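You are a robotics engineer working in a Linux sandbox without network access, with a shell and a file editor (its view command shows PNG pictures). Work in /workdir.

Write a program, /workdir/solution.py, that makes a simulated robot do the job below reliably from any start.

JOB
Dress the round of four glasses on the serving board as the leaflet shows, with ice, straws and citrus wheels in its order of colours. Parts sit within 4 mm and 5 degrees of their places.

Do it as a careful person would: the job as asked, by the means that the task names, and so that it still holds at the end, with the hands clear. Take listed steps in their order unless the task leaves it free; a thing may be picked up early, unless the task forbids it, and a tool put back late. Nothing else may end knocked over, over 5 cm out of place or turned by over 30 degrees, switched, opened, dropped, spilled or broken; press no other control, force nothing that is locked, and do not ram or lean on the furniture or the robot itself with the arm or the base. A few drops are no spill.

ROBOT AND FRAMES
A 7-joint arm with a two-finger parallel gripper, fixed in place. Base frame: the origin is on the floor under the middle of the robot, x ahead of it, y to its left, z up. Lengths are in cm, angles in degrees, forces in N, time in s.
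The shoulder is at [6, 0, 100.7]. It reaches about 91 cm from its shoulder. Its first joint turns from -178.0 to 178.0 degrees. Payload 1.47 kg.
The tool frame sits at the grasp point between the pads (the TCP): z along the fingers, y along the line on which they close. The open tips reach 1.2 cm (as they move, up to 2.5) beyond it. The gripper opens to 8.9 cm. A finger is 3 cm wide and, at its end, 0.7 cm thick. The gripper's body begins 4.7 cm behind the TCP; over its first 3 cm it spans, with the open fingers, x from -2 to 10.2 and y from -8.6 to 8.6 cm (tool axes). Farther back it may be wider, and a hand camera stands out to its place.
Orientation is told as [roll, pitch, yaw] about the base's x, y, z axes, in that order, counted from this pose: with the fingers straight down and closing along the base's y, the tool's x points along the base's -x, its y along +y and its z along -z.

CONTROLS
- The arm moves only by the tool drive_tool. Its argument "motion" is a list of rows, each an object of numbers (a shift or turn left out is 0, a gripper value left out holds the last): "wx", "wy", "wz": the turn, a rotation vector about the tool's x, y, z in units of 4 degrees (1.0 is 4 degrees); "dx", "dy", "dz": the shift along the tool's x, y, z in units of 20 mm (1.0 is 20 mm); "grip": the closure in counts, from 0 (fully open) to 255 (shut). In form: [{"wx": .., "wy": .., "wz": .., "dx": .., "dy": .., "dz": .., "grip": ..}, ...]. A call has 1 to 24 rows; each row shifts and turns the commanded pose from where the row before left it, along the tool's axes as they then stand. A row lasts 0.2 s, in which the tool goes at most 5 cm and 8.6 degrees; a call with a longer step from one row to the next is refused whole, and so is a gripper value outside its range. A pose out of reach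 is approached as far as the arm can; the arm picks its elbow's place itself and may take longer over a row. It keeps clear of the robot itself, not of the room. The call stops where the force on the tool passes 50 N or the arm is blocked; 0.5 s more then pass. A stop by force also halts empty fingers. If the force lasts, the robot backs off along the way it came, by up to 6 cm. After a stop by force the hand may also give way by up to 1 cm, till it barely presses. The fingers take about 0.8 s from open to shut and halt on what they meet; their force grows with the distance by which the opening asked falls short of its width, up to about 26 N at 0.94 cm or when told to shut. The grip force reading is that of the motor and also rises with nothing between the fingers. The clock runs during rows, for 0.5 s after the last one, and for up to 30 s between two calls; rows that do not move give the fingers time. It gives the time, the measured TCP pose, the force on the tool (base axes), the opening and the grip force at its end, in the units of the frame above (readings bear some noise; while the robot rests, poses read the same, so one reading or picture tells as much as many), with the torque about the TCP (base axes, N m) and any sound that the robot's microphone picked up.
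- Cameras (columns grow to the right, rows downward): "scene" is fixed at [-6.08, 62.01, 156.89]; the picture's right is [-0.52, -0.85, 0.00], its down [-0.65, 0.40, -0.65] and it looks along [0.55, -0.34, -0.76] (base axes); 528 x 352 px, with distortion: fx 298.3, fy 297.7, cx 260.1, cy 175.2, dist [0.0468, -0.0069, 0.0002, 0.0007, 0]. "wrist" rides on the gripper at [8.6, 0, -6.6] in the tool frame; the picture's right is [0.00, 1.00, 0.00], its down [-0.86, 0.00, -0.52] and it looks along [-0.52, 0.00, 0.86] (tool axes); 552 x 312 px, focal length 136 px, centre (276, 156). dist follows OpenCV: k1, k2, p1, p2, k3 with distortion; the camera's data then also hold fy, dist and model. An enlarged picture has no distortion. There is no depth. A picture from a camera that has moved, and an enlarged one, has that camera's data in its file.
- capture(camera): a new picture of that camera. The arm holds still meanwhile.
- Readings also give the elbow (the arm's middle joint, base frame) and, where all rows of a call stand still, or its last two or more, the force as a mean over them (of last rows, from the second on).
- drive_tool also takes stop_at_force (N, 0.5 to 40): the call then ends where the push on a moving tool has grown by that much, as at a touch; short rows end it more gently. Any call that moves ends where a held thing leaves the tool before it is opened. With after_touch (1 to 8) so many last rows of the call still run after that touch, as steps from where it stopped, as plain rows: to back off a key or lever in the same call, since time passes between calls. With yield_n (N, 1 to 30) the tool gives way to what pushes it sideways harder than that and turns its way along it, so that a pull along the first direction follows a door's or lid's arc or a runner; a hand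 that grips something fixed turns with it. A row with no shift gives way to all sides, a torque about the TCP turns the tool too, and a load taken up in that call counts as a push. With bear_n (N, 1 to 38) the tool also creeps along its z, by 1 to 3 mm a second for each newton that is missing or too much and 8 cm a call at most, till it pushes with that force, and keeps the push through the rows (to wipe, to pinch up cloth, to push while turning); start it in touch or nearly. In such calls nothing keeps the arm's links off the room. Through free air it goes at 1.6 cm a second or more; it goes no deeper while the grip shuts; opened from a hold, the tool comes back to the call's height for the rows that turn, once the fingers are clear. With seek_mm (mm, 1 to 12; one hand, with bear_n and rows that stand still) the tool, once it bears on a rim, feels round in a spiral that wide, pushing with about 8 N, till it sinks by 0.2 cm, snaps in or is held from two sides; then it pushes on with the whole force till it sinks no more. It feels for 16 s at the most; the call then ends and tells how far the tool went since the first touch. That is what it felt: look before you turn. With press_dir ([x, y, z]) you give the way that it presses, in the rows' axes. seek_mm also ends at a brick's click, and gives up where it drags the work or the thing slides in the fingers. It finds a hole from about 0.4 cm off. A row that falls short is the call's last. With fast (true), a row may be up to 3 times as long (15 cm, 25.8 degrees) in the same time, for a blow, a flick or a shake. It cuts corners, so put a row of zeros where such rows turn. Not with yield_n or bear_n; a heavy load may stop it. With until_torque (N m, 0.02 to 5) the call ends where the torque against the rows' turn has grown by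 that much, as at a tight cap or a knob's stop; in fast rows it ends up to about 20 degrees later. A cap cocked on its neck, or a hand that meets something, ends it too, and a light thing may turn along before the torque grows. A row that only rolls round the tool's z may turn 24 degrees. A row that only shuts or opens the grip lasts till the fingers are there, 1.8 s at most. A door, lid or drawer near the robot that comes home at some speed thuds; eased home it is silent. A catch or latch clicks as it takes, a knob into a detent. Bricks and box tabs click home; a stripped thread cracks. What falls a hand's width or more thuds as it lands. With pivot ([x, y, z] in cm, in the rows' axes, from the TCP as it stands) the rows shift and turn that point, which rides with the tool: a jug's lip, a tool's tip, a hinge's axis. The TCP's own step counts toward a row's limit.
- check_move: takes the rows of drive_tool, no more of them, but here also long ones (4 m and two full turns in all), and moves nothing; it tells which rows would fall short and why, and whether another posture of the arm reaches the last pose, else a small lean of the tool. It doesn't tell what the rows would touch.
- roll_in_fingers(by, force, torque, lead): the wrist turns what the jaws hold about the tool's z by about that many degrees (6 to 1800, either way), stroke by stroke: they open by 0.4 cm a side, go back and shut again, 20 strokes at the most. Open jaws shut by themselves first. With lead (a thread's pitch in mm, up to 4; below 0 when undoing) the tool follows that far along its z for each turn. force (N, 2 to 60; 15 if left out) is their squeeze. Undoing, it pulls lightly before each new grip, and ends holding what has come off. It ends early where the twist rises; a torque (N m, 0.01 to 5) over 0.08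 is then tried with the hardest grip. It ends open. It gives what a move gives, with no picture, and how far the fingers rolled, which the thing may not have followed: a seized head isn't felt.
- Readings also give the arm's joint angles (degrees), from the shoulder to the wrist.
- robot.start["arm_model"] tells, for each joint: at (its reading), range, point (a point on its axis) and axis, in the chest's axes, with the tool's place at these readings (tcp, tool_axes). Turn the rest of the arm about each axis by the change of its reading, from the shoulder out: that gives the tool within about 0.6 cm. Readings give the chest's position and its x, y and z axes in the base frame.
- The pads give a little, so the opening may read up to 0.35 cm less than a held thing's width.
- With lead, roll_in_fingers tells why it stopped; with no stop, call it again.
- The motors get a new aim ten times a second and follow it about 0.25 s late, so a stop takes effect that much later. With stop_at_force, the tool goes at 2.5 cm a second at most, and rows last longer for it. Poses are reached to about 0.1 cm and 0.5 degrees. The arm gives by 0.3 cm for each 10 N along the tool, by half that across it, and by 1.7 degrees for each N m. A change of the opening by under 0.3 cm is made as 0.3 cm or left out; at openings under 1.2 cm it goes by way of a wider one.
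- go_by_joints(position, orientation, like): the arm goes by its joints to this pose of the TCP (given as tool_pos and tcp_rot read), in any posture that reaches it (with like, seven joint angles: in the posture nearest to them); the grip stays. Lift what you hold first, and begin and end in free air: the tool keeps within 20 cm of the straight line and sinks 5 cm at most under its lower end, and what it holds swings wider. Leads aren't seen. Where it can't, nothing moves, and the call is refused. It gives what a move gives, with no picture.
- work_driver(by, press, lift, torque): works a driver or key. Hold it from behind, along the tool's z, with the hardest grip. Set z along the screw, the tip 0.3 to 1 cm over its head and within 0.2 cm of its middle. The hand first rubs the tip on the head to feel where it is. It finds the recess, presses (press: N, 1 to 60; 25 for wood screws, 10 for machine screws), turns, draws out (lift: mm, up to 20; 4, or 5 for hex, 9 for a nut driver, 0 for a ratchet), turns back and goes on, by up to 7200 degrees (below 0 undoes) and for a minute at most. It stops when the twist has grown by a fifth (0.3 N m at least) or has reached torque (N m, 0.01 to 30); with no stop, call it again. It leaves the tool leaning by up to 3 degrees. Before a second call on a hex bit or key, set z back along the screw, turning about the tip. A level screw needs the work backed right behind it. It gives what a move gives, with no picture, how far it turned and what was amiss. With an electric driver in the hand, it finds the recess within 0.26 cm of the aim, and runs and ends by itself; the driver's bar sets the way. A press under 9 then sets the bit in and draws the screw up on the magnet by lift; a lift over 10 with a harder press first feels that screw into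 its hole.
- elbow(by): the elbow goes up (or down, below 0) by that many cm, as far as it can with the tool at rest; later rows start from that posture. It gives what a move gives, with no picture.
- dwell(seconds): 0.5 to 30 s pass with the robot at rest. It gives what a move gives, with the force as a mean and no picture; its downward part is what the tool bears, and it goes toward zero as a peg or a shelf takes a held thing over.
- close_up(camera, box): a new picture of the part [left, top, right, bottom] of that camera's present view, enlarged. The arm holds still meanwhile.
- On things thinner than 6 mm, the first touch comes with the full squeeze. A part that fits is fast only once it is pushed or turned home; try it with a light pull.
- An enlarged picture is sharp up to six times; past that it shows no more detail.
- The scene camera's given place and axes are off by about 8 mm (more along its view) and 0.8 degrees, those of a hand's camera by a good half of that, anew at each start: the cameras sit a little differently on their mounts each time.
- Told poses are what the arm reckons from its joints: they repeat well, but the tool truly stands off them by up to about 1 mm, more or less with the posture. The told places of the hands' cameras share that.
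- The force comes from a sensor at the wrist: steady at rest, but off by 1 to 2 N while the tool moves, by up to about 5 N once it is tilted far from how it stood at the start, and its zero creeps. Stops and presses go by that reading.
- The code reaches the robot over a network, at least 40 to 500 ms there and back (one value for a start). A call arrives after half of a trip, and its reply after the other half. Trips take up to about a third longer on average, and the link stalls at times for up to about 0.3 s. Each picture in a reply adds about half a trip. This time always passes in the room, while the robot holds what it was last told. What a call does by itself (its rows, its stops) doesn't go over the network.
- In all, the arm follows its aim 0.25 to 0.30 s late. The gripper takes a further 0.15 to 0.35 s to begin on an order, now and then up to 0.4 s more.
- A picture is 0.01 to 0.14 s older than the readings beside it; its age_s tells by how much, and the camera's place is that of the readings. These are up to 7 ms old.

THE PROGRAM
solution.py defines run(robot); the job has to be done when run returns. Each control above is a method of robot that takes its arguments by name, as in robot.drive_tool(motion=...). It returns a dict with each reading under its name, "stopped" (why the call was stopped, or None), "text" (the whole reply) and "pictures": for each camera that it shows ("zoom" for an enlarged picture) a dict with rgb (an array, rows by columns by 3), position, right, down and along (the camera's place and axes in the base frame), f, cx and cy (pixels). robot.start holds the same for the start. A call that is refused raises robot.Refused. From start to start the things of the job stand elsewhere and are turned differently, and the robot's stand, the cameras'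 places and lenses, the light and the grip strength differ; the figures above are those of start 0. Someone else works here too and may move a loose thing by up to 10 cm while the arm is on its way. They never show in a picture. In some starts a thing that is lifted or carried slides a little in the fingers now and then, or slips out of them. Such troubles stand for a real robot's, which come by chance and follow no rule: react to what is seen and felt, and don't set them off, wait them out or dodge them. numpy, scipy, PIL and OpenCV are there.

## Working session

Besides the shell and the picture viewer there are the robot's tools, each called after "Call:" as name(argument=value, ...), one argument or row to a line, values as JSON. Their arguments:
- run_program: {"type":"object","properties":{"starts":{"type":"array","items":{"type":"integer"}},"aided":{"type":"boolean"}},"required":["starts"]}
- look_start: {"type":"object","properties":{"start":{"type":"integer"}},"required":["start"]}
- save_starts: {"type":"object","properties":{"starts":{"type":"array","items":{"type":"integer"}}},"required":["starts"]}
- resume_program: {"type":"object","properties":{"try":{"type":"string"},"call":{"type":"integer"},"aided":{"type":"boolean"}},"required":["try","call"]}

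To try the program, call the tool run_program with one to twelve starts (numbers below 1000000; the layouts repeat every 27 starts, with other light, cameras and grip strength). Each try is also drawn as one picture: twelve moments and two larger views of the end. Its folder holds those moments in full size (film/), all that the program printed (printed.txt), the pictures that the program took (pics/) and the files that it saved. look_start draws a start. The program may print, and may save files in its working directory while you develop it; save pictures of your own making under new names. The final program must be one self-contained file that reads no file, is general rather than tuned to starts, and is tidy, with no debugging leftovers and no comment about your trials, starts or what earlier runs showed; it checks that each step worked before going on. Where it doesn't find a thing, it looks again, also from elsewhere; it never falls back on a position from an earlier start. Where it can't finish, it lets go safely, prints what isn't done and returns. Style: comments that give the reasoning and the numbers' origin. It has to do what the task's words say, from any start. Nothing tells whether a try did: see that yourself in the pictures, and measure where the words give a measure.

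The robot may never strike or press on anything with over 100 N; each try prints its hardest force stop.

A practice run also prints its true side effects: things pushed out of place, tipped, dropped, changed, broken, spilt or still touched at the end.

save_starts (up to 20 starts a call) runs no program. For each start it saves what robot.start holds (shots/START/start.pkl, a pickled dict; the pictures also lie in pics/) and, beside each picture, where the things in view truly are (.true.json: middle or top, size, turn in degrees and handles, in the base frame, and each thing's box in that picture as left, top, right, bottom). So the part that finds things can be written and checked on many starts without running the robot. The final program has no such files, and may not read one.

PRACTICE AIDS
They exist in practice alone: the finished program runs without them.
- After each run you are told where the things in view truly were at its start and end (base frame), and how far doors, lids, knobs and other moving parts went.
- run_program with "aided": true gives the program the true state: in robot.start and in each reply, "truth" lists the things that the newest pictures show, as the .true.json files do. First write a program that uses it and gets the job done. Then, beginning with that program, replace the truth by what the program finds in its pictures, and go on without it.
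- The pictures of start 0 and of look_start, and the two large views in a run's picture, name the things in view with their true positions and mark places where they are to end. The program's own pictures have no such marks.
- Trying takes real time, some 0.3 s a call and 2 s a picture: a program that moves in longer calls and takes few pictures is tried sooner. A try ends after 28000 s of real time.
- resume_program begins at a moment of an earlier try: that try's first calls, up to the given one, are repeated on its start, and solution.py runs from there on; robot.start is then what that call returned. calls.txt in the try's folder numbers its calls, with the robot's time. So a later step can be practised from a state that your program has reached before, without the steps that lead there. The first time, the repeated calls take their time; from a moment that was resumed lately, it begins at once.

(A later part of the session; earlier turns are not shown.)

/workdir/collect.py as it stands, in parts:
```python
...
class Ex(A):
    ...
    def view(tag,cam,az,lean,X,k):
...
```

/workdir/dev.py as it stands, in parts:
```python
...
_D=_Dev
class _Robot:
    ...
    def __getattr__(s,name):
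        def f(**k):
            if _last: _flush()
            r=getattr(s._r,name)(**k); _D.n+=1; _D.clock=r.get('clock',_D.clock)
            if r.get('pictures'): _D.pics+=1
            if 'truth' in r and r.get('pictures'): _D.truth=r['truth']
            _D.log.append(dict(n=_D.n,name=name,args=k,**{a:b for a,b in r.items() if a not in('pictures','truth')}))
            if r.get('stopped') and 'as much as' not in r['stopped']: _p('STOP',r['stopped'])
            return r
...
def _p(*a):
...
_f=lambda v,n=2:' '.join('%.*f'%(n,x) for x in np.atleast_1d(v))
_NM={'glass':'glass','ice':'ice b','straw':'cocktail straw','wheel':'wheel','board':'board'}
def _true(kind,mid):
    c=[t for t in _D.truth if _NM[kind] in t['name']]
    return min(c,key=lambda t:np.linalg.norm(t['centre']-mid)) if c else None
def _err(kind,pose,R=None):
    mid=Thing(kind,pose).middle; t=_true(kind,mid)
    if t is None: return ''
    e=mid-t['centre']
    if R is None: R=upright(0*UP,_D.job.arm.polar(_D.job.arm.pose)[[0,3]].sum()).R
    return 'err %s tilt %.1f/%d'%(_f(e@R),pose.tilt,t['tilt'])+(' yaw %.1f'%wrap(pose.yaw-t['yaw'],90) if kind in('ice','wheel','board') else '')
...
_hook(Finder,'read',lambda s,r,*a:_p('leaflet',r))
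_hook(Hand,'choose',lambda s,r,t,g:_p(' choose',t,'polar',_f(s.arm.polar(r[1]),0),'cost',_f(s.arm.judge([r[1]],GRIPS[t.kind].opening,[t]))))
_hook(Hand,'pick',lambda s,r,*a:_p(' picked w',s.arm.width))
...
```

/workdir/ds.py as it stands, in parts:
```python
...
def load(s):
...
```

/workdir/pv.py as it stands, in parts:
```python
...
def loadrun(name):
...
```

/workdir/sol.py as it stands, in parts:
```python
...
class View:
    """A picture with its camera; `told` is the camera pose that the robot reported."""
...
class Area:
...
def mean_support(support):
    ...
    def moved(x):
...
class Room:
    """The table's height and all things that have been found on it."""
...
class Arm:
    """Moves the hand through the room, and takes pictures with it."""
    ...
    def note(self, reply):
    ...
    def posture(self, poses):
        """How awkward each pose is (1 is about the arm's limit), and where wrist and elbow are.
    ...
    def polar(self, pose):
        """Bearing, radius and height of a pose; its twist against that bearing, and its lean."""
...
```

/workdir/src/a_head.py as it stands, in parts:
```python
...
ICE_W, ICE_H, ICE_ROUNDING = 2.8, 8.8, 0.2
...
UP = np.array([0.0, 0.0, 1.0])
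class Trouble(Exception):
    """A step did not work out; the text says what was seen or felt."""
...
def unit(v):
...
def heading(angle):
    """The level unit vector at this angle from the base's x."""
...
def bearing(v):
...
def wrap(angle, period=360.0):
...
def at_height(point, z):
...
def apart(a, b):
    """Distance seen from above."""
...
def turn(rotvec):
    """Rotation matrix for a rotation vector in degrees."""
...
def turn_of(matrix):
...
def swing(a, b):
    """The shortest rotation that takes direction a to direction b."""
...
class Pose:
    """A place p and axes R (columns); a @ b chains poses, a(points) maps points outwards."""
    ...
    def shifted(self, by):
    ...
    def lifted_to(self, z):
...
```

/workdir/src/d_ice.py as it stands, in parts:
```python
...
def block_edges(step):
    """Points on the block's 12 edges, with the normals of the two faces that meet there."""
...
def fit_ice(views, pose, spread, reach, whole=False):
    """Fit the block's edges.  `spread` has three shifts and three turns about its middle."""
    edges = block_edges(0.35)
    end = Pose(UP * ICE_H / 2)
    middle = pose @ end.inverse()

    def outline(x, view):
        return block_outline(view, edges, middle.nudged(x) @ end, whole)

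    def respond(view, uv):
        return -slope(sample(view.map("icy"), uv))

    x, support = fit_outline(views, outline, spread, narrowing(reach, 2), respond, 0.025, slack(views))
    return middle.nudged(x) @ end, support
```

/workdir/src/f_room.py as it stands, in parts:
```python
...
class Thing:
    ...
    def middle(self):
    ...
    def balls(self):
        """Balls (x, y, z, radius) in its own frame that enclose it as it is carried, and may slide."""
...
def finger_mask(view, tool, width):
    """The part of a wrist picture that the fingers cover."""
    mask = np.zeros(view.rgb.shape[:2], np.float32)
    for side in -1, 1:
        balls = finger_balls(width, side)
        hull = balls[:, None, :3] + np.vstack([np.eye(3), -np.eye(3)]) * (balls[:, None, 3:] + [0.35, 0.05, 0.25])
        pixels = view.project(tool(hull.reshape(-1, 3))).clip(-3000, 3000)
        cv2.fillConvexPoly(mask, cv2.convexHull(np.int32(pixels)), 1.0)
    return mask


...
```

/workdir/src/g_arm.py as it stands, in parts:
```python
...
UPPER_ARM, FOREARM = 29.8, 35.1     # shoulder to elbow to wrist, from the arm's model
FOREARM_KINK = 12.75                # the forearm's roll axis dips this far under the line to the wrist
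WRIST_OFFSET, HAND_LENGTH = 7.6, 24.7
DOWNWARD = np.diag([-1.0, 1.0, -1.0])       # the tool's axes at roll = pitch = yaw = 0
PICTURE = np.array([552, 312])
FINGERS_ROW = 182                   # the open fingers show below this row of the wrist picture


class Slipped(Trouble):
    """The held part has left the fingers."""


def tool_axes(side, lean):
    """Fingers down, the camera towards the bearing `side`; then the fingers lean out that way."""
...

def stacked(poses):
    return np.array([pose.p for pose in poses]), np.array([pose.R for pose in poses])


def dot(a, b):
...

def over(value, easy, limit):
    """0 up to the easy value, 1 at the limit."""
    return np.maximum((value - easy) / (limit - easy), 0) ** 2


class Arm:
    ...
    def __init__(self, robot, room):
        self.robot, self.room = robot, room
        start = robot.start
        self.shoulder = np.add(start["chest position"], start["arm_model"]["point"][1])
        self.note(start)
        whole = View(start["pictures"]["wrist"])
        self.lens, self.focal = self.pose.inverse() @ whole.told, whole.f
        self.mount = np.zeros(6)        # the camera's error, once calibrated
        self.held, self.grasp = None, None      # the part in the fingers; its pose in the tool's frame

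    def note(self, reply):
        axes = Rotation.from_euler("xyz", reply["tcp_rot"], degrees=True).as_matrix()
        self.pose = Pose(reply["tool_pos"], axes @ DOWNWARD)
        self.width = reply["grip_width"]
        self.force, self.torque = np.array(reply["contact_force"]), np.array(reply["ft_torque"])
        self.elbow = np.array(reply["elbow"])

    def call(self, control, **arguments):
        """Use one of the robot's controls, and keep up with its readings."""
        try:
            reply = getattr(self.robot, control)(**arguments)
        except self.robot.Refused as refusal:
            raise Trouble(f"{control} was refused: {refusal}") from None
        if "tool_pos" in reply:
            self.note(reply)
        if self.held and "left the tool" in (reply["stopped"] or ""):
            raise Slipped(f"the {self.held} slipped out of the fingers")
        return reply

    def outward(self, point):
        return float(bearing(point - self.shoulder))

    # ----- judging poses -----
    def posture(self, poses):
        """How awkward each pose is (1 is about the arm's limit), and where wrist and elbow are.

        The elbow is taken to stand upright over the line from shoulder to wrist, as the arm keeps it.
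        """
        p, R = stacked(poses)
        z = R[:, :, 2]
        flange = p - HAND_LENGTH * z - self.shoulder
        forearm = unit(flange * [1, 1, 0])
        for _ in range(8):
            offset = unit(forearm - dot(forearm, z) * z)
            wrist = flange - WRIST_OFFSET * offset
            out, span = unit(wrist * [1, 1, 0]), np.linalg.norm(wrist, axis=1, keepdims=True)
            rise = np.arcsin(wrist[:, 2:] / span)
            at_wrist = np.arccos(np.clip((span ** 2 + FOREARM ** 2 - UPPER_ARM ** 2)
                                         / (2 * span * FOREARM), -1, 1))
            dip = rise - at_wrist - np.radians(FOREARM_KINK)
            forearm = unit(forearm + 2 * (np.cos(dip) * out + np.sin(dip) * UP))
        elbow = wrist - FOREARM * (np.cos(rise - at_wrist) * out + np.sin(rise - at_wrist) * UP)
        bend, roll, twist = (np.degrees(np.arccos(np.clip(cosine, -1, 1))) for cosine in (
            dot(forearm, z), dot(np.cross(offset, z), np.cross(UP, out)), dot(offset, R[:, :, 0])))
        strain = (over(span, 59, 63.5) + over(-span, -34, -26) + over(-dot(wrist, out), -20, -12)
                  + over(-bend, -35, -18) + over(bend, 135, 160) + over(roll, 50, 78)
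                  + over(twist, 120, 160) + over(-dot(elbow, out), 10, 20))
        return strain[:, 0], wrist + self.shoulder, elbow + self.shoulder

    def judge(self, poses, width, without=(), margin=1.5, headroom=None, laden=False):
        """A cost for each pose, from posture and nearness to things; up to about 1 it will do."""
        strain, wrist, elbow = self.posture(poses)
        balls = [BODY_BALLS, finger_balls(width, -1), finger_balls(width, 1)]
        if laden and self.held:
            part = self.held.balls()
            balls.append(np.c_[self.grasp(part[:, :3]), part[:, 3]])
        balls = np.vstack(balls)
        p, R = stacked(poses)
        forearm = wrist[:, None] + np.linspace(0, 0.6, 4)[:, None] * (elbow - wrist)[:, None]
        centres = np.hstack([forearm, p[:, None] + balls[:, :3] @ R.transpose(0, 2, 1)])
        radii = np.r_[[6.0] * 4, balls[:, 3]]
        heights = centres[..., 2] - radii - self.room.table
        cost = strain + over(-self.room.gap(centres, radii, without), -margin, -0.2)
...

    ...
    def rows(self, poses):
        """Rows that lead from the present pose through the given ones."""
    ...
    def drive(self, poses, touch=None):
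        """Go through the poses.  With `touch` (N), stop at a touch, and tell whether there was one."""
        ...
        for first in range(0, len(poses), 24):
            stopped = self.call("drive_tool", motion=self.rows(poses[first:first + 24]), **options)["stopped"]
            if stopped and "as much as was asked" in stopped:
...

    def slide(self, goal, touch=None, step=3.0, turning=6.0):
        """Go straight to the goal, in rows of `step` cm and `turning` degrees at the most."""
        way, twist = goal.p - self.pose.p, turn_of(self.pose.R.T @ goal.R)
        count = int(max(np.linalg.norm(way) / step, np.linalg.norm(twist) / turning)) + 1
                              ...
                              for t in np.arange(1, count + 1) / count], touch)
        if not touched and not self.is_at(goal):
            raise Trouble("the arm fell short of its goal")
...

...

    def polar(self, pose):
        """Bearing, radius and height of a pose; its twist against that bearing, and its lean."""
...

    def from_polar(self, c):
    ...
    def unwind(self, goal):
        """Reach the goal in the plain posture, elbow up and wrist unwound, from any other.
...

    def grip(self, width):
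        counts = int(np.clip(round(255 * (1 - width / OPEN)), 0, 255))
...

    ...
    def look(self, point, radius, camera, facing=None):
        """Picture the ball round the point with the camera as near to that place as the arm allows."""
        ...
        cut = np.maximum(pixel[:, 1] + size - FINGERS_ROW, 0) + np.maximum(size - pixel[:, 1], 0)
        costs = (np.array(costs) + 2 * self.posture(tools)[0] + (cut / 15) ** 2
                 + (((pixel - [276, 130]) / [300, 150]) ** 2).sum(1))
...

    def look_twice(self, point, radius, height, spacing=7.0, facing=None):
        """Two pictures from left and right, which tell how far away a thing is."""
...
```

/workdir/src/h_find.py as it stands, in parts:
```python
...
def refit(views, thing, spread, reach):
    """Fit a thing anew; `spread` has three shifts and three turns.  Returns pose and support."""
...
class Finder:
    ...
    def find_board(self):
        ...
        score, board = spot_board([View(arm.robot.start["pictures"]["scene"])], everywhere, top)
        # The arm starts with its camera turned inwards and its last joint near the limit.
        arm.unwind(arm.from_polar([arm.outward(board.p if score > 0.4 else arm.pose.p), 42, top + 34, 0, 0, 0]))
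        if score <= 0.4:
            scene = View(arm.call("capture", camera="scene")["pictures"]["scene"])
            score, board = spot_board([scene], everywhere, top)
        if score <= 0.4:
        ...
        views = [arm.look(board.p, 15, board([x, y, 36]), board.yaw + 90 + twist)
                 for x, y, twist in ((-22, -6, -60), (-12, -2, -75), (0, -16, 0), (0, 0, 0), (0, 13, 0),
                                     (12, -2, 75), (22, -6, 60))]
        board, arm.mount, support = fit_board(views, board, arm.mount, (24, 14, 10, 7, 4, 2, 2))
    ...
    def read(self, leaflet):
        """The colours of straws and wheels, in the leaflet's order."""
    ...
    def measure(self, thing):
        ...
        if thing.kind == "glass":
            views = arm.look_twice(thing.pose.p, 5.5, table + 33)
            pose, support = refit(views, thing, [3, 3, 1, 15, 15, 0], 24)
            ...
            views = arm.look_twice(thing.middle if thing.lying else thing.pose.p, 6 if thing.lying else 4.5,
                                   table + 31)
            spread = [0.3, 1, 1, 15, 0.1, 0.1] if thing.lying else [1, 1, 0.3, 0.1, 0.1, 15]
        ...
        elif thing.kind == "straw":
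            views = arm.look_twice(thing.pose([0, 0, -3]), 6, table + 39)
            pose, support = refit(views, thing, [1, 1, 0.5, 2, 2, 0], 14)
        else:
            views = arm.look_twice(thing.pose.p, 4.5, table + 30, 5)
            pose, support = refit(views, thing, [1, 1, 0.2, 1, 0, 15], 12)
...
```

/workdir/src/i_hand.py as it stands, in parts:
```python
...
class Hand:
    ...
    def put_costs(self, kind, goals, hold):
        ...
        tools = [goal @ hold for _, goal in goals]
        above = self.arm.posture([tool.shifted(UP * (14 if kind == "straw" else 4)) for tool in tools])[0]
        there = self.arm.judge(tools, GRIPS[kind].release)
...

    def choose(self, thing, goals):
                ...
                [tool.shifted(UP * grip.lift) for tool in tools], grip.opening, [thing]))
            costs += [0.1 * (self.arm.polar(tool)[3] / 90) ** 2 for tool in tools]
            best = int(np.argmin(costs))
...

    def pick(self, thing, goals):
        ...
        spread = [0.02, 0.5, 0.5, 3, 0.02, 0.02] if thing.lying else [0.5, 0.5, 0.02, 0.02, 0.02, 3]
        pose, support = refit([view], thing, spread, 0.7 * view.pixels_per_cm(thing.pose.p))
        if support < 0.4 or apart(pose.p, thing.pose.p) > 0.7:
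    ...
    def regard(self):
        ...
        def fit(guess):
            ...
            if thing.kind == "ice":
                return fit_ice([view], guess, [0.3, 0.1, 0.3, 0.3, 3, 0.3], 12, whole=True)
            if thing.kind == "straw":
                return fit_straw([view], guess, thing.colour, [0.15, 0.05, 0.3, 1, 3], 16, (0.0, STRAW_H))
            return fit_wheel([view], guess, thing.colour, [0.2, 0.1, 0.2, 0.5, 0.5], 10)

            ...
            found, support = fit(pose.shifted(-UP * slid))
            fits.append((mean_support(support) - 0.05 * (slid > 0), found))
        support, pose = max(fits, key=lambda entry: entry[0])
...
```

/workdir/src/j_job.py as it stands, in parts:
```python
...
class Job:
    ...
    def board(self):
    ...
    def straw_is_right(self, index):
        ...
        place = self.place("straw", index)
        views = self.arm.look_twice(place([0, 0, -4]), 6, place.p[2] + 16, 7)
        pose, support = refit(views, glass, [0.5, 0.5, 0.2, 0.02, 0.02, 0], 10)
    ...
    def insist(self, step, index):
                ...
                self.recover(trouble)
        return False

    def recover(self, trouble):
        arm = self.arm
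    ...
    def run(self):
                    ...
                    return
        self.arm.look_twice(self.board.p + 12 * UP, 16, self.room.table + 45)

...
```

View /workdir/v/a.png

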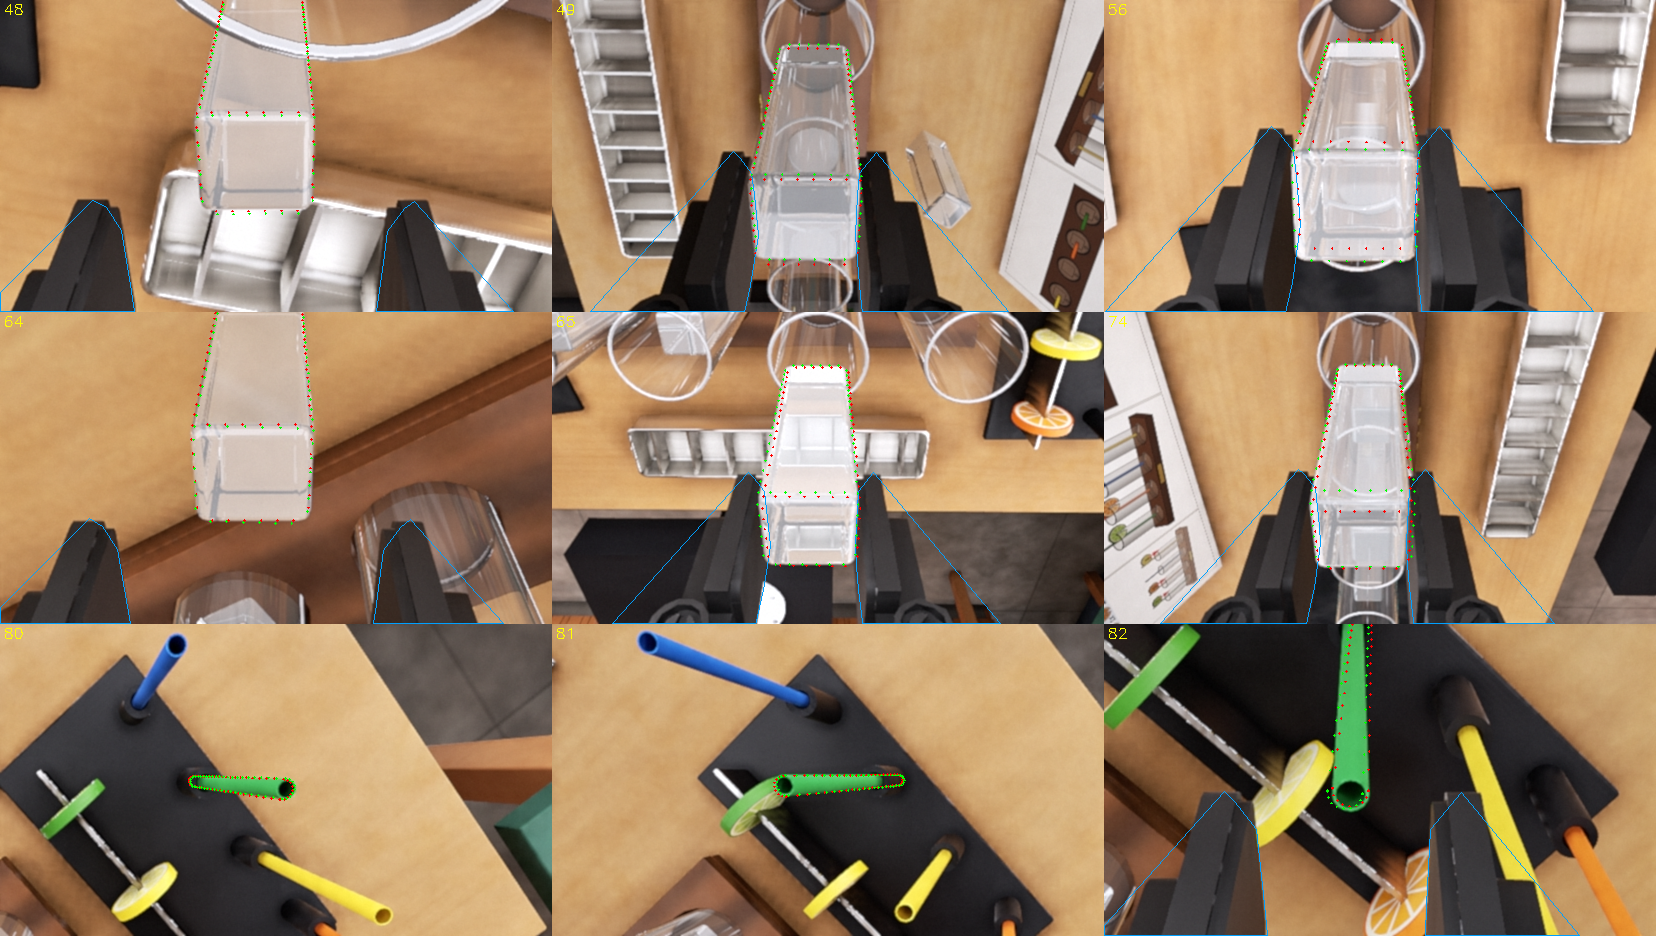

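```bash
cd /workdir; python - <<'E'
from pv import *
D=loadrun('017_start2')
class R: pass
r=R(); r.start=pickle.load(open('shots/2/start.pkl','rb')); a=Arm(r,Room())
np.set_printoptions(precision=0,suppress=True,linewidth=150)
for l in D['log'][:50]+D['log'][319:345]:
    if l['name'] in ('close_up',) or 'joint angles' not in l: continue
    a.note(l); st,w,e=a.posture([a.pose])
    print(l['n'],l['name'][:5],len(l['args'].get('motion',[])),a.polar(a.pose),np.array(l['joint angles']),'elb',a.elbow-a.shoulder,'up',e[0]-a.shoulder,'%.1f'%st[0])
E
```

```text
1 drive 3 [ -17.   42.  112. -163.    0.   -0.] [-41. -12.  21. 104.   4.  88. 159.] elb [ 0.  2. 30.] up [-0.  0. 30.] 1.1
2 go_by 0 [-10.  42. 112.   0.  -0.  -0.] [-11. -10.   1. 103.   0.  87.  -0.] elb [-0.  0. 30.] up [-0.  0. 30.] 0.0
3 drive 1 [-10.  42. 112.  -0.  -0.  -0.] [-11. -10.   2. 103.   0.  87.  -0.] elb [-0.  0. 30.] up [-0.  0. 30.] 0.0
4 drive 1 [-10.  42. 112.  -0.  -0.  -0.] [-11. -10.   2. 103.   0.  87.  -0.] elb [-0.  0. 30.] up [-0.  0. 30.] 0.0
5 drive 1 [-10.  42. 110.   0.   1.   0.] [-12. -11.   1. 106.   1.  84.  -1.] elb [-0.  0. 30.] up [-0.  0. 30.] 0.0
6 drive 11 [ 22.  41. 110. -82.  -0.  49.] [-26. -27.  60. 119. -27.  78.  98.] elb [-8.  9. 27.] up [-0. -0. 30.] 0.0
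7 drive 2 [ 22.  41. 104. -81.  -0.  49.] [-27. -25.  64. 126. -28.  72. 104.] elb [-7.  9. 27.] up [ 1.  1. 30.] 0.0
9 elbow 0 [ 22.  41. 104. -81.  -0.  49.] [ -6. -14.  48. 125. -38.  79. 113.] elb [-3.  4. 29.] up [ 0.  1. 30.] 0.0
10 drive 1 [ 22.  41. 105. -81.  -0.  49.] [ -6. -14.  48. 124. -38.  79. 112.] elb [-4.  4. 29.] up [ 0.  0. 30.] 0.0
11 drive 4 [ 11.  42. 105. -86.   0.  33.] [-12. -11.  36. 118. -26.  78. 106.] elb [-1.  3. 30.] up [ 1.  0. 30.] 0.0
13 drive 6 [ 11.  42. 126. -86.   0.  33.] [-10.  -1.  40.  76. -33. 111.  94.] elb [ 4.  3. 29.] up [ 4.  2. 29.] 0.0
14 drive 21 [-25.  29. 125.  95.  -0.  25.] [ 37. -42. -42.  93.  -3. 110. -70.] elb [-11. -13.  24.] up [-4.  4. 29.] 0.0
15 drive 6 [-25.  29. 106.  95.   0.  25.] [ 27. -57. -47. 134. -14.  85. -76.] elb [-18. -14.  19.] up [-8.  7. 28.] 0.0
17 elbow 0 [-25.  29. 106.  95.  -0.  25.] [ -25.  -33.  -14.  133.   16.   86. -109.] elb [-11.   4.  27.] up [-8.  7. 28.] 0.0
18 drive 11 [-12.  37. 105.  12.  -0.   9.] [-40. -30.  21. 131.  14.  70. -24.] elb [-7.  8. 28.] up [-9.  2. 28.] 0.0
19 drive 1 [-12.  37. 104.  12.  -0.   9.] [-40. -30.  22. 132.  15.  68. -24.] elb [-7.  8. 28.] up [-9.  2. 28.] 0.0
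21 drive 1 [-12.  37. 107.  12.  -0.   9.] [-41. -30.  22. 129.  15.  72. -25.] elb [-7.  8. 28.] up [-9.  2. 28.] 0.0
22 drive 3 [ -9.  48. 107.   9.   0.  -7.] [-40.   8.  34.  92.  -5.  89.  -6.] elb [ 8. -3. 28.] up [ 8. -1. 29.] 0.0
24 drive 13 [-29.  47. 107. 105.   0.  33.] [ -54.   10.   11.   92.   27.   95. -120.] elb [ 7. -8. 28.] up [ 7. -7. 28.] 0.0
25 drive 1 [-29.  47. 105. 105.   0.  33.] [ -54.    9.   11.   95.   27.   92. -121.] elb [ 7. -7. 28.] up [ 7. -7. 28.] 0.0
27 drive 3 [-40.  49. 105. 100.   0.  41.] [ -62.   13.    5.   93.   35.   94. -121.] elb [  6. -10.  27.] up [  6. -10.  27.] 0.0
28 drive 1 [-41.  49. 104. 101.  -0.  41.] [ -62.   13.    5.   93.   35.   94. -122.] elb [  6. -10.  27.] up [  6. -10.  27.] 0.0
30 drive 5 [-40.  49. 120. 101.  -0.  41.] [ -66.   19.    9.   61.   37.  116. -105.] elb [  7. -13.  26.] up [  7. -13.  26.] 0.3
31 drive 21 [  1.  28. 120. -82.   0.  41.] [-97. -93.  28. 115.  34. 108.  19.] elb [ 6. 29.  3.] up [-8. -6. 28.] 0.0
32 drive 5 [  1.  28. 104. -81.   0.  41.] [ -73. -107.   50.  141.   40.   96.   34.] elb [-5. 29. -5.] up [-10.  -7.  27.] 0.1
34 elbow 0 [  1.  28. 104. -82.  -0.  41.] [-61. -93.  53. 142.  30.  87.  46.] elb [-10.  28.   1.] up [-10.  -7.  27.] 0.1
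35 drive 1 [  1.  28. 105. -82.   0.  41.] [-62. -93.  52. 141.  29.  87.  46.] elb [-10.  28.   2.] up [-10.  -7.  27.] 0.1
36 drive 12 [-12.  57. 105.   4.  -0.   1.] [-145.  -32.  112.   79.   30.   87.  -22.] elb [17.  6. 24.] up [14. -3. 26.] 0.0
38 elbow 0 [-12.  57. 105.   4.  -0.   1.] [-167.  -20.  148.   81.   11.   82.  -10.] elb [14.  0. 26.] up [14. -3. 26.] 0.0
39 drive 12 [-21.  29. 105.  81.  -0.  41.] [-156.   69.  128.  143.  -10.   76.  -67.] elb [-22. -14.  13.] up [-7.  9. 27.] 0.0
40 drive 1 [-22.  29. 104.  81.   0.  41.] [-156.   69.  127.  143.  -11.   75.  -67.] elb [-22. -14.  14.] up [-7.  9. 27.] 0.0
42 elbow 0 [-22.  29. 104.  81.   0.  41.] [-172.   52.  136.  143.    7.   75.  -86.] elb [-20.  -6.  21.] up [-7.  9. 27.] 0.0
43 drive 1 [-22.  29. 105.  81.   0.  41.] [-171.   53.  136.  142.    6.   76.  -84.] elb [-20.  -7.  20.] up [-7.  9. 27.] 0.0
44 drive 12 [ -6.  56. 105.  -2.  -0.   1.] [-152.  -19.  137.   84.   13.   81.   -6.] elb [13.  3. 26.] up [13. -1. 27.] 0.0
46 drive 2 [ -6.  56. 111.  -2.  -0.   1.] [-154.  -22.  135.   71.   15.   92.   -7.] elb [15.  3. 26.] up [14. -1. 26.] 0.0
47 drive 15 [-67.  53. 111.   0.   0.  25.] [-164.   31.  115.  110.  -40.   62.   27.] elb [-12.  -8.  26.] up [ 0. -0. 30.] 0.0
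49 elbow 0 [-67.  53. 111.   0.   0.  25.] [-171.   25.  117.  111.  -32.   58.   22.] elb [-9. -6. 27.] up [ 0. -0. 30.] 0.0
50 drive 5 [-48.  53. 111.   0.  -0.  25.] [-151.   26.  116.  110.  -32.   59.   22.] elb [-7. -9. 27.] up [ 0. -0. 30.] 0.0
320 go_by 0 [-48.  52. 112.  35.   0.  -0.] [-49.  10.   1.  80.  -0.  90. -35.] elb [ 7. -8. 28.] up [ 7. -8. 28.] 0.0
321 drive 1 [-48.  52. 112.  35.   0.  -0.] [-49.  10.   1.  80.  -0.  90. -35.] elb [ 7. -8. 28.] up [ 7. -8. 28.] 0.0
322 drive 2 [-48.  57. 112.  35.   0.  -0.] [-49.  22.   1.  62.  -0.  95. -35.] elb [ 11. -12.  25.] up [ 11. -12.  25.] 0.2
323 drive 5 [-48.  60.  96.  35.   0.  -0.] [-48.  26.   0.  83.  -0.  71. -35.] elb [ 12. -13.  24.] up [ 12. -13.  24.] 0.0
324 drive 2 [-48.  60.  88.  35.  -0.   0.] [-48.  30.  -0.  91.   0.  59. -35.] elb [ 13. -14.  23.] up [ 13. -14.  23.] 0.0
326 drive 1 [-48.  60.  86.  35.  -0.   0.] [-48.  30.  -0.  93.   0.  56. -35.] elb [ 13. -14.  23.] up [ 13. -14.  23.] 0.0
327 drive 6 [-48.  60.  84.  35.   0.  -0.] [-48.  33.  -0.  93.   0.  54. -35.] elb [ 14. -15.  22.] up [ 14. -15.  22.] 0.0
328 drive 1 [-48.  60.  84.  35.   0.  -0.] [-48.  33.  -0.  93.   0.  54. -35.] elb [ 14. -15.  22.] up [ 14. -15.  22.] 0.0
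329 drive 6 [-48.  60.  88.  35.   0.  -0.] [-48.  30.  -1.  91.   0.  60. -35.] elb [ 13. -14.  23.] up [ 13. -14.  23.] 0.0
330 drive 6 [-48.  60. 108.  35.   0.  -0.] [-47.  28.  -1.  60.   1.  92. -35.] elb [ 12. -14.  23.] up [ 12. -14.  23.] 0.3
331 drive 11 [-25.  48. 108. -65.   0.  -0.] [-25.   1.  -0.  97.   0.  82.  64.] elb [ 5. -2. 29.] up [ 5. -2. 29.] 0.0
332 drive 2 [-25.  48. 102. -65.   0.  -0.] [-24.   1.  -0. 107.   0.  72.  64.] elb [ 5. -2. 29.] up [ 5. -2. 29.] 0.0
335 drive 1 [-24.  48.  99. -65.  -0.   3.] [-23.   1.   0. 112.  -3.  66.  68.] elb [ 5. -2. 29.] up [ 5. -2. 29.] 0.0
336 drive 24 [-24.  48.  92. -65.  -0.   3.] [-23.   4.   0. 119.  -3.  55.  68.] elb [ 7. -3. 29.] up [ 7. -3. 29.] 0.0
337 drive 1 [-24.  48.  92. -65.   0.   3.] [-23.   4.   0. 120.  -3.  54.  67.] elb [ 7. -3. 29.] up [ 7. -3. 29.] 0.0
338 drive 7 [-24.  48.  91. -65.  -0.   2.] [-23.   5.   0. 120.  -3.  54.  68.] elb [ 7. -3. 29.] up [ 7. -3. 29.] 0.0
339 drive 1 [-24.  48.  91. -65.  -0.   2.] [-23.   5.  -0. 120.  -3.  54.  68.] elb [ 7. -3. 29.] up [ 7. -3. 29.] 0.0
340 drive 4 [-24.  48.  95. -65.  -0.   3.] [-23.   3.  -0. 117.  -3.  60.  68.] elb [ 6. -3. 29.] up [ 6. -3. 29.] 0.0
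341 drive 1 [-24.  48.  98. -65.  -0.   2.] [-23.   2.  -0. 114.  -3.  64.  67.] elb [ 6. -2. 29.] up [ 6. -2. 29.] 0.0
342 drive 10 [-19.  41.  98.  -6.  -0.   9.] [-16. -18.  -2. 136.  -3.  53.   8.] elb [-4.  1. 29.] up [-4.  1. 30.] 0.0
344 drive 3 [-30.  41.  98.   6.   0.   9.] [-20. -18. -10. 136.  -3.  53.  -3.] elb [-4.  1. 29.] up [-3.  2. 30.] 0.0
```

```bash
cd /workdir
python - <<'E'
s=open('src/g_arm.py').read()
# posture
a=s.index("    # ----- judging poses -----"); b=s.index("    def judge(")
s=s[:a]+'''    # ----- judging poses -----
    def posture(self, poses):
        """The plain posture for each pose: the elbow upright over the line from shoulder to wrist."""
        p, R = stacked(poses)
        z = R[:, :, 2]
        flange = p - HAND_LENGTH * z - self.shoulder
        forearm = unit(flange * [1, 1, 0])
        # The wrist sits beside the tool's axis, on the forearm's side; a few rounds settle where.
        for _ in range(12):
            offset = unit(forearm - dot(forearm, z) * z)
            wrist = flange - WRIST_OFFSET * offset
            out, span = unit(wrist * [1, 1, 0]), np.linalg.norm(wrist, axis=1, keepdims=True)
            rise = np.arcsin(wrist[:, 2:] / span)
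            at_wrist = corner_angle(span, FOREARM, UPPER_ARM)
            dip = rise - at_wrist - np.radians(FOREARM_KINK)
            forearm = unit(forearm + 2 * (np.cos(dip) * out + np.sin(dip) * UP))
        elbow = wrist - FOREARM * (np.cos(rise - at_wrist) * out + np.sin(rise - at_wrist) * UP)
        side, hinge = np.cross(UP, out), np.cross(forearm, z)
        angles = np.degrees(np.hstack([
            np.arctan2(out[:, 1:2], out[:, :1]),
            np.arctan2(dot(elbow, out), elbow[:, 2:]) - np.radians(UPPER_ARM_KINK),
            0 * span,
            np.pi - corner_angle(UPPER_ARM, FOREARM, span) + np.radians(UPPER_ARM_KINK + FOREARM_KINK),
            np.arctan2(dot(np.cross(side, hinge), forearm), dot(side, hinge)),
            np.arccos(np.clip(dot(forearm, z), -1, 1)),
            np.arctan2(dot(np.cross(offset, R[:, :, 0]), z), dot(offset, R[:, :, 0]))]))
        roll, bend, twist = np.abs(angles[:, 4:5]), angles[:, 5:6], np.abs(angles[:, 6:])
        # Limits: the arm stretched or folded, the wrist straight or wound up, the elbow at the mast.
        strain = (over(span, 59, 63.5) + over(-span, -34, -25) + over(-dot(wrist, out), -20, -12)
                  + over(-bend, -35, -18) + over(bend, 135, 160) + over(roll, 55, 90)
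                  + over(twist, 125, 165) + over(-dot(elbow, out), 12, 22))
        return Posture(strain[:, 0], angles, wrist + self.shoulder, elbow + self.shoulder)

    def tool_at(self, angles):
        """The tool's pose at these joint angles."""
        model, pose = self.robot.start["arm_model"], Pose(self.robot.start["chest position"])
        for point, axis, change in zip(model["point"], model["axis"], angles - model["at"]):
            axes = turn(np.multiply(axis, change))
            pose = pose @ Pose(point - axes @ point, axes)
        return pose @ self.modelled

'''+s[b:]
s=s.replace("strain, wrist, elbow = self.posture(poses)","strain, _, wrist, elbow = self.posture(poses)")
s=s.replace('''FOREARM_KINK = 12.75                # the forearm's roll axis dips this far under the line to the wrist
''','''UPPER_ARM_KINK, FOREARM_KINK = 10.15, 12.75     # between these lines and the links' roll axes
''')
s=s.replace('''class Slipped(''','''# strain: how awkward a posture is, with 1 for about the arm's limit
Posture = namedtuple("Posture", "strain angles wrist elbow")


class Slipped(''')
s=s.replace('''def over(''','''def corner_angle(a, b, opposite):
    """A triangle's angle between the sides a and b, in radians."""
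    return np.arccos(np.clip((a ** 2 + b ** 2 - opposite ** 2) / (2 * a * b), -1, 1))


def over(''')
s=s.replace('''        whole = View(start["pictures"]["wrist"])
''','''        self.modelled = self.pose.shifted(-np.array(start["chest position"]))
        whole = View(start["pictures"]["wrist"])
''')
s=s.replace('self.elbow = np.array(reply["elbow"])','self.angles = np.array(reply["joint angles"])')
a=s.index("    def polar("); b=s.index("    def grip(")
s=s[:a]+'''    def twist(self, pose):
        """By how much the camera's side of the hand is turned away from outwards."""
        return wrap((swing(pose.axis, -UP) @ Pose(UP, pose.R).R)[:, 0] @ [1, 1j, 0] and
                    bearing((swing(pose.axis, -UP) @ pose.R)[:, 0]) - self.outward(pose.p))

    def corner(self, pose, height):
        """The pose raised to that height, and drawn in or out if the arm doesn't reach it there."""
        if height <= pose.p[2]:
            return pose
        pulls = np.array([0, -3, 3, -6, 6, -10, 10, -15, -20])
        options = [pose.lifted_to(height).shifted(pull * heading(self.outward(pose.p))) for pull in pulls]
        return options[np.argmin(np.maximum(self.posture(options).strain, 0.4) + 0.02 * np.abs(pulls))]

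    def route(self, goal):
        """The best way to the goal: straight up, across by the joints, and straight down."""
        ends = max(self.judge([self.pose, goal], self.width, margin=2.5, laden=True).max(), 0.3)
        headroom = self.room.headroom if apart(self.pose.p, goal.p) > 5 else None
        routes = []
        for rise in np.arange(0, 44, 2.0):
            height = min(self.pose.p[2], goal.p[2]) + rise
            first, last = self.corner(self.pose, height), self.corner(goal, height)
            now, begin, end = self.posture([self.pose, first, last]).angles
            begin = self.angles + wrap(begin - now)
            count = int(np.abs(end - begin).max() / 4) + 2
            across = [self.tool_at(angles) for angles in np.linspace(begin, end, count)] + [last]
            upright_legs = between(self.pose, first, 2.0, 6.0) + between(last, goal, 2.0, 6.0)
            worst = max(self.judge(across, self.width, margin=2.5, headroom=headroom, laden=True).max(),
                        self.judge(upright_legs, self.width, margin=2.5, laden=True).max())
            routes.append((max(worst, ends) + 0.01 * rise, first, across, end))
            if worst <= ends:
                break
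        cost, first, across, angles = min(routes, key=lambda entry: entry[0])
        if cost > ends + 2:
            raise Trouble("there is no clear way for the hand")
        return first, across, angles

    def travel(self, goal):
        """Go to a pose in free air.

        The way across goes by the joints, since long rows would let the elbow drift far sideways.
        """
        first, across, angles = self.route(goal)
        if first is not self.pose:
            self.slide(first, step=4.0)
        last = across[-1]
        orientation = Rotation.from_matrix(last.R @ DOWNWARD).as_euler("xyz", degrees=True)
        try:
            self.call("go_by_joints", position=last.p.tolist(), orientation=orientation.tolist(),
                      like=angles.tolist())
        except Refusal:
            for pose in across:
                self.slide(pose, step=4.0)
        if np.linalg.norm(goal.p - self.pose.p) > 0.2:
            self.slide(goal, step=4.0)

'''+s[b:]
a=s.index("        return wrap((swing"); b=s.index("    def corner(self")
s=s[:a]+'''        return wrap(bearing((swing(pose.axis, -UP) @ pose.R)[:, 0]) - self.outward(pose.p))

'''+s[b:]
a=s.index("        way, twist = goal.p"); b=s.index("        if not touched and not")
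s=s[:a]+"        touched = self.drive(between(self.pose, goal, step, turning), touch)\n"+s[b:]
s=s.replace('''def stacked(''','''def between(a, b, step, turning):
    """Poses on the straight way from a to b, `step` cm and `turning` degrees apart at the most."""
    way, twist = b.p - a.p, turn_of(a.R.T @ b.R)
    count = int(max(np.linalg.norm(way) / step, np.linalg.norm(twist) / turning)) + 1
    return [Pose(a.p + t * way, a.R @ turn(t * twist)) for t in np.arange(1, count + 1) / count]


def stacked(''')
s=s.replace('''class Slipped(''','''class Refusal(Trouble):
    """The robot has refused a call, and nothing has moved."""


class Slipped(''')
s=s.replace('raise Trouble(f"{control} was refused','raise Refusal(f"{control} was refused')
s=s.replace("2 * self.posture(tools)[0]","2 * self.posture(tools).strain")
a=s.index("    def look_twice(")
s=s[:a]+'''    def look_twice(self, point, radius, height, aside, back=0.0):
        """Two pictures from left and right, which tell how far away a thing is."""
        out = self.outward(point)
        cameras = [at_height(point + side * aside * heading(out + 90) - back * heading(out), height)
                   for side in (-1, 1)]
        cameras.sort(key=lambda camera: apart(camera, self.pose.p))
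        return [self.look(point, radius, camera) for camera in cameras]
'''
s=s.replace('''        if self.held and "left the tool" in (reply["stopped"] or ""):
            raise Slipped(f"the {self.held} slipped out of the fingers")
        return reply
''','''        stopped = reply.get("stopped") or ""
        if self.held and "left the tool" in stopped:
            raise Slipped(f"the {self.held} slipped out of the fingers")
        if stopped and TOUCHED not in stopped:
            raise Trouble(f"the arm was stopped: {stopped}")
        return reply
''')
a=s.index("            stopped = self.call(\"drive_tool\""); b=s.index("        return False\n\n    def slide")
s=s[:a]+'''            if self.call("drive_tool", motion=self.rows(poses[first:first + 24]), **options)["stopped"]:
                return True
'''+s[b:]
s=s.replace("FINGERS_ROW = 182 ",'TOUCHED = "as much as was asked"    # how a stop at a touch is told\nFINGERS_ROW = 182 ')
open('src/g_arm.py','w').write(s)

s=open('src/h_find.py').read()
s=s.replace('''        # The arm starts with its camera turned inwards and its last joint near the limit.
        arm.unwind(arm.from_polar([arm.outward(board.p if score > 0.4 else arm.pose.p), 42, top + 34, 0, 0, 0]))
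''','''        # The arm starts with its camera turned inwards and its last joint near the limit.
        out = arm.outward(board.p if score > 0.4 else arm.pose.p)
        arm.slide(arm.pose.lifted_to(top + 36))
        arm.travel(Pose(at_height(arm.shoulder + 42 * heading(out), top + 36), tool_axes(out, 0)))
''')
s=s.replace("((-22, -6, -60), (-12, -2, -75), (0, -16, 0), (0, 0, 0), (0, 13, 0),\n                                     (12, -2, 75), (22, -6, 60))","((-22, -6, -60), (-12, -2, -75), (0, -16, 0), (0, 0, 0), (0, 13, 0),\n                                     (12, -2, 75), (22, -6, 60))")
s=s.replace("arm.look_twice(thing.pose.p, 5.5, table + 33)","arm.look_twice(thing.pose.p, 5.5, table + 33, 7, 2)")
s=s.replace("                                   table + 31)","                                   table + 31, 6, 3)")
s=s.replace("arm.look_twice(thing.pose([0, 0, -3]), 6, table + 39)","arm.look_twice(thing.pose([0, 0, -3]), 6, table + 39, 7, 7)")
s=s.replace("table + 30, 5)","table + 30, 5, 2)")
open('src/h_find.py','w').write(s)

s=open('src/i_hand.py').read()
s=s.replace("for tool in tools])[0]","for tool in tools]).strain").replace("self.arm.polar(tool)[3]","self.arm.twist(tool)")
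s=s.replace("[0.3, 0.1, 0.3, 0.3, 3, 0.3], 12, whole=True)","[0.01, 0.03, 0.3, 0.2, 3, 0.2], 12, whole=True)")
s=s.replace("mean_support(support) - 0.05 * (slid > 0)","mean_support(support) - 0.1 * (slid > 0)")
s=s.replace('''        pose, support = refit([view], thing, spread, 0.7''','''        if thing.kind == "straw":
            spread[3] = 1.0
        pose, support = refit([view], thing, spread, 0.7''')
open('src/i_hand.py','w').write(s)

s=open('src/d_ice.py').read()
s=s.replace('''    """Fit the block's edges.  `spread` has three shifts and three turns about its middle."""
    edges = block_edges(0.35)
    end = Pose(UP * ICE_H / 2)
''','''    """Fit the block's upper face, or its whole silhouette.  `spread` has three shifts and three turns.

    It turns about its middle, or, if the silhouette is fitted, about the end that the fingers hold.
    """
    edges = block_edges(0.35)
    end = Pose(UP * (0.5 if whole else ICE_H / 2))
''')
open('src/d_ice.py','w').write(s)

s=open('src/f_room.py').read()
a=s.index("        hull = balls"); b=s.index("        pixels = view.project")
s=s[:a]+'''        corners = np.array(list(itertools.product((-1, 1), repeat=3)))
        hull = balls[:, None, :3] + corners * (balls[:, None, 3:] + [0.25, 0.02, 0.1])
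'''+s[b:]
open('src/f_room.py','w').write(s)

s=open('src/j_job.py').read()
s=s.replace("place.p[2] + 16, 7)","place.p[2] + 16, 6, 6)")
s=s.replace("self.arm.look_twice(self.board.p + 12 * UP, 16, self.room.table + 45)","self.arm.look(self.board.p + 10 * UP, 12, self.board.p + 45 * UP)")
open('src/j_job.py','w').write(s)

s=open('dev.py').read()
s=s.replace("_D.job.arm.polar(_D.job.arm.pose)[[0,3]].sum()","_pol(_D.job.arm,_D.job.arm.pose)[[0,3]].sum()")
s=s.replace("s.arm.polar(","_pol(s.arm,")
s=s.replace("def _true(","def _pol(a,p): return np.array([a.outward(p.p),apart(p.p,a.shoulder),p.p[2],a.twist(p),np.degrees(np.arcsin(p.R[2,0]))])\ndef _true(")
import re
s=re.sub(r"_hook\(Arm,'unwind'.*\n","",s)
s=s.replace("            r=getattr(s._r,name)(**k); _D.n+=1;","            try: r=getattr(s._r,name)(**k)\n            except s.Refused as e: _p('REFUSED',name,e,_f(k.get('like',0),0)); raise\n            if name=='go_by_joints' and np.abs(np.subtract(r['joint angles'],k['like'])).max()>6: _p('LIKE',_f(k['like'],0),'got',_f(r['joint angles'],0))\n            _D.n+=1;")
open('dev.py','w').write(s)
E
python build.py dev; python - <<'E'
from pv import *
D=loadrun('017_start2')
class R: pass
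r=R(); r.start=pickle.load(open('shots/2/start.pkl','rb')); a=Arm(r,Room())
np.set_printoptions(precision=1,suppress=True,linewidth=150)
for l in [D['log'][i] for i in (1,5,23,27,322,334,341)]:
    a.note(l); P=a.posture([a.pose]); t=a.tool_at(P.angles[0])
    print(np.array(l['joint angles']),P.angles[0],t.p-a.pose.p,turn_of(t.R.T@a.pose.R),a.tool_at(a.angles).p-a.pose.p)
E
```

```text
[-11.3 -10.5   1.4 103.    0.1  87.4  -0.2] [ -9.7 -10.5   0.  103.   -0.2  87.4   0. ] [ 0. -0. -0.] [ 0. -0. -0.] [ 0. -0.  0.]
[-26.  -27.   60.4 118.6 -26.6  78.3  97.5] [ 47.9 -10.2   0.  116.1 -46.2  92.8 113.8] [-0.  0. -0.] [ 0. -0. -0.] [-0.  0. -0.]
[ -54.4    9.8   11.4   91.9   27.    94.9 -119.6] [ -44.3    9.6    0.    91.8   28.6   95.7 -120.9] [ 0. -0. -0.] [ 0. -0.  0.] [ 0.1 -0.  -0. ]
[ -62.1   13.3    4.7   93.3   34.7   94.  -121.5] [ -58.    13.3    0.    93.2   35.5   94.5 -122.2] [ 0. -0. -0.] [ 0. -0.  0.] [0.  0.  0.1]
[-48.2  26.5   0.1  82.8  -0.1  70.9 -35.3] [-48.2  26.4   0.   82.9  -0.1  70.7 -35.4] [ 0. -0. -0.] [ 0. -0. -0.] [ 0.  0. -0.]
[-23.3   0.8   0.4 112.   -2.6  66.4  67.5] [-22.9   0.8   0.  112.   -2.6  66.4  67.5] [ 0. -0. -0.] [ 0. -0. -0.] [-0. -0.  0.]
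[-15.9 -18.1  -2.4 136.1  -2.6  53.1   7.9] [-18.5 -18.    0.  136.   -1.6  53.1   7.1] [ 0. -0. -0.] [ 0. -0. -0.] [ 0. -0. -0.]
```

Call:
run_program(
  starts=[2,1],
  aided=true,
)

```text
start 2: the program ran to its end; ended at 766 s after 509 calls; force stops 0; side effects: none; picture: runs/018_start2/film.png
truly, at the start (base frame, cm): serving board middle [50.0, -7.5, 75.1], turned -90.0 degrees; collins glass middle [62.1, 37.9, 81.0], turned -44.0 degrees; long ice block middle [60.1, -10.5, 78.4], turned 148.0 degrees; cocktail straw middle [50.0, -38.0, 84.3], turned 91.0 degrees; lime wheel middle [53.9, -31.0, 78.4], turned -89.0 degrees; collins glass middle [28.4, 12.8, 80.7], turned 94.0 degrees; long ice block middle [42.0, 4.7, 78.4], turned 104.0 degrees; cocktail straw middle [38.0, -38.2, 84.3], turned 91.0 degrees; orange wheel middle [39.9, -31.2, 78.4], turned -89.0 degrees; collins glass middle [38.0, 29.4, 81.3], turned -79.0 degrees; long ice block middle [41.0, -20.9, 78.4], turned 72.0 degrees; cocktail straw middle [56.0, -38.0, 84.3], turned 91.0 degrees; collins glass middle [61.3, 22.7, 81.3], turned -57.0 degrees; long ice block middle [46.0, -44.7, 78.4], turned 167.0 degrees; cocktail straw middle [44.0, -38.1, 84.3], turned 91.0 degrees; lemon wheel middle [46.9, -31.1, 78.4], turned -89.0 degrees
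truly, at the end (base frame, cm): serving board middle [50.0, -7.5, 75.1], turned -90.0 degrees; collins glass middle [50.2, -20.3, 81.9], turned -149.0 degrees; long ice block middle [50.0, -11.7, 80.8], turned 89.0 degrees; cocktail straw middle [51.9, 5.4, 85.9], turned 140.0 degrees; lime wheel middle [50.2, 2.9, 88.1], turned 90.0 degrees; collins glass middle [50.1, 5.4, 81.9], turned -30.0 degrees; long ice block middle [49.9, 5.4, 80.8], turned 0.0 degrees; cocktail straw middle [51.9, -3.1, 85.9], turned 139.0 degrees; orange wheel middle [50.1, -5.7, 88.1], turned 91.0 degrees; collins glass middle [50.0, -3.2, 81.9], turned 87.0 degrees; long ice block middle [49.9, -3.2, 80.8], turned 90.0 degrees; cocktail straw middle [51.9, -11.8, 85.9], turned 120.0 degrees; collins glass middle [50.0, -11.8, 81.9], turned -116.0 degrees; long ice block middle [50.1, -20.4, 80.8], turned -89.0 degrees; cocktail straw middle [51.8, -19.3, 85.9], turned 137.0 degrees; lemon wheel middle [50.2, -22.8, 88.1], turned 90.0 degrees
Glass 2: the straw met the rim or the ice.
Glass 2: the straw met the rim or the ice.
Glass 3: the straw met the rim or the ice.
Glass 3: the straw met the rim or the ice.
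calls 508 pics 130 clock 766 real 591

start 1: the program ran to its end; ended at 727 s after 506 calls; force stops 0; side effects: none; picture: runs/018_start1/film.png
truly, at the start (base frame, cm): serving board middle [67.5, -3.6, 75.1], turned 95.0 degrees; collins glass middle [77.3, 19.7, 81.0], turned -146.0 degrees; long ice block middle [55.4, 12.5, 78.4], turned 80.0 degrees; cocktail straw middle [57.9, -35.9, 84.3], turned 86.0 degrees; lime wheel middle [62.3, -29.2, 78.4], turned -94.0 degrees; collins glass middle [57.9, 33.3, 81.3], turned 90.0 degrees; long ice block middle [42.7, -4.8, 78.4], turned 15.0 degrees; cocktail straw middle [45.9, -35.0, 84.3], turned 86.0 degrees; orange wheel middle [48.4, -28.2, 78.4], turned -94.0 degrees; collins glass middle [65.8, 21.7, 81.3], turned -21.0 degrees; long ice block middle [43.8, -21.2, 78.4], turned 117.0 degrees; cocktail straw middle [63.8, -36.3, 84.3], turned 86.0 degrees; collins glass middle [81.0, 32.6, 80.7], turned -75.0 degrees; long ice block middle [57.1, -8.8, 78.4], turned -102.0 degrees; cocktail straw middle [51.9, -35.5, 84.3], turned 86.0 degrees; lemon wheel middle [55.4, -28.7, 78.4], turned -94.0 degrees
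truly, at the end (base frame, cm): serving board middle [67.5, -3.6, 75.1], turned 95.0 degrees; collins glass middle [67.0, 0.8, 81.9], turned -66.0 degrees; long ice block middle [67.0, 0.7, 80.8], turned 95.0 degrees; cocktail straw middle [66.6, -16.6, 85.9], turned 120.0 degrees; lime wheel middle [68.3, -13.7, 88.1], turned -84.0 degrees; collins glass middle [68.6, -16.3, 81.9], turned 4.0 degrees; long ice block middle [68.6, -16.2, 80.8], turned 96.0 degrees; cocktail straw middle [66.1, -8.2, 85.9], turned 137.0 degrees; orange wheel middle [67.9, -5.3, 88.1], turned -84.0 degrees; collins glass middle [68.0, -7.9, 81.9], turned 88.0 degrees; long ice block middle [68.1, -7.9, 80.8], turned 96.0 degrees; cocktail straw middle [65.1, 0.6, 85.9], turned 121.0 degrees; collins glass middle [66.2, 9.1, 81.9], turned -162.0 degrees; long ice block middle [66.2, 9.2, 80.8], turned 7.0 degrees; cocktail straw middle [64.3, 9.0, 85.9], turned 137.0 degrees; lemon wheel middle [66.0, 11.7, 88.1], turned -84.0 degrees
calls 505 pics 128 clock 727 real 572
```

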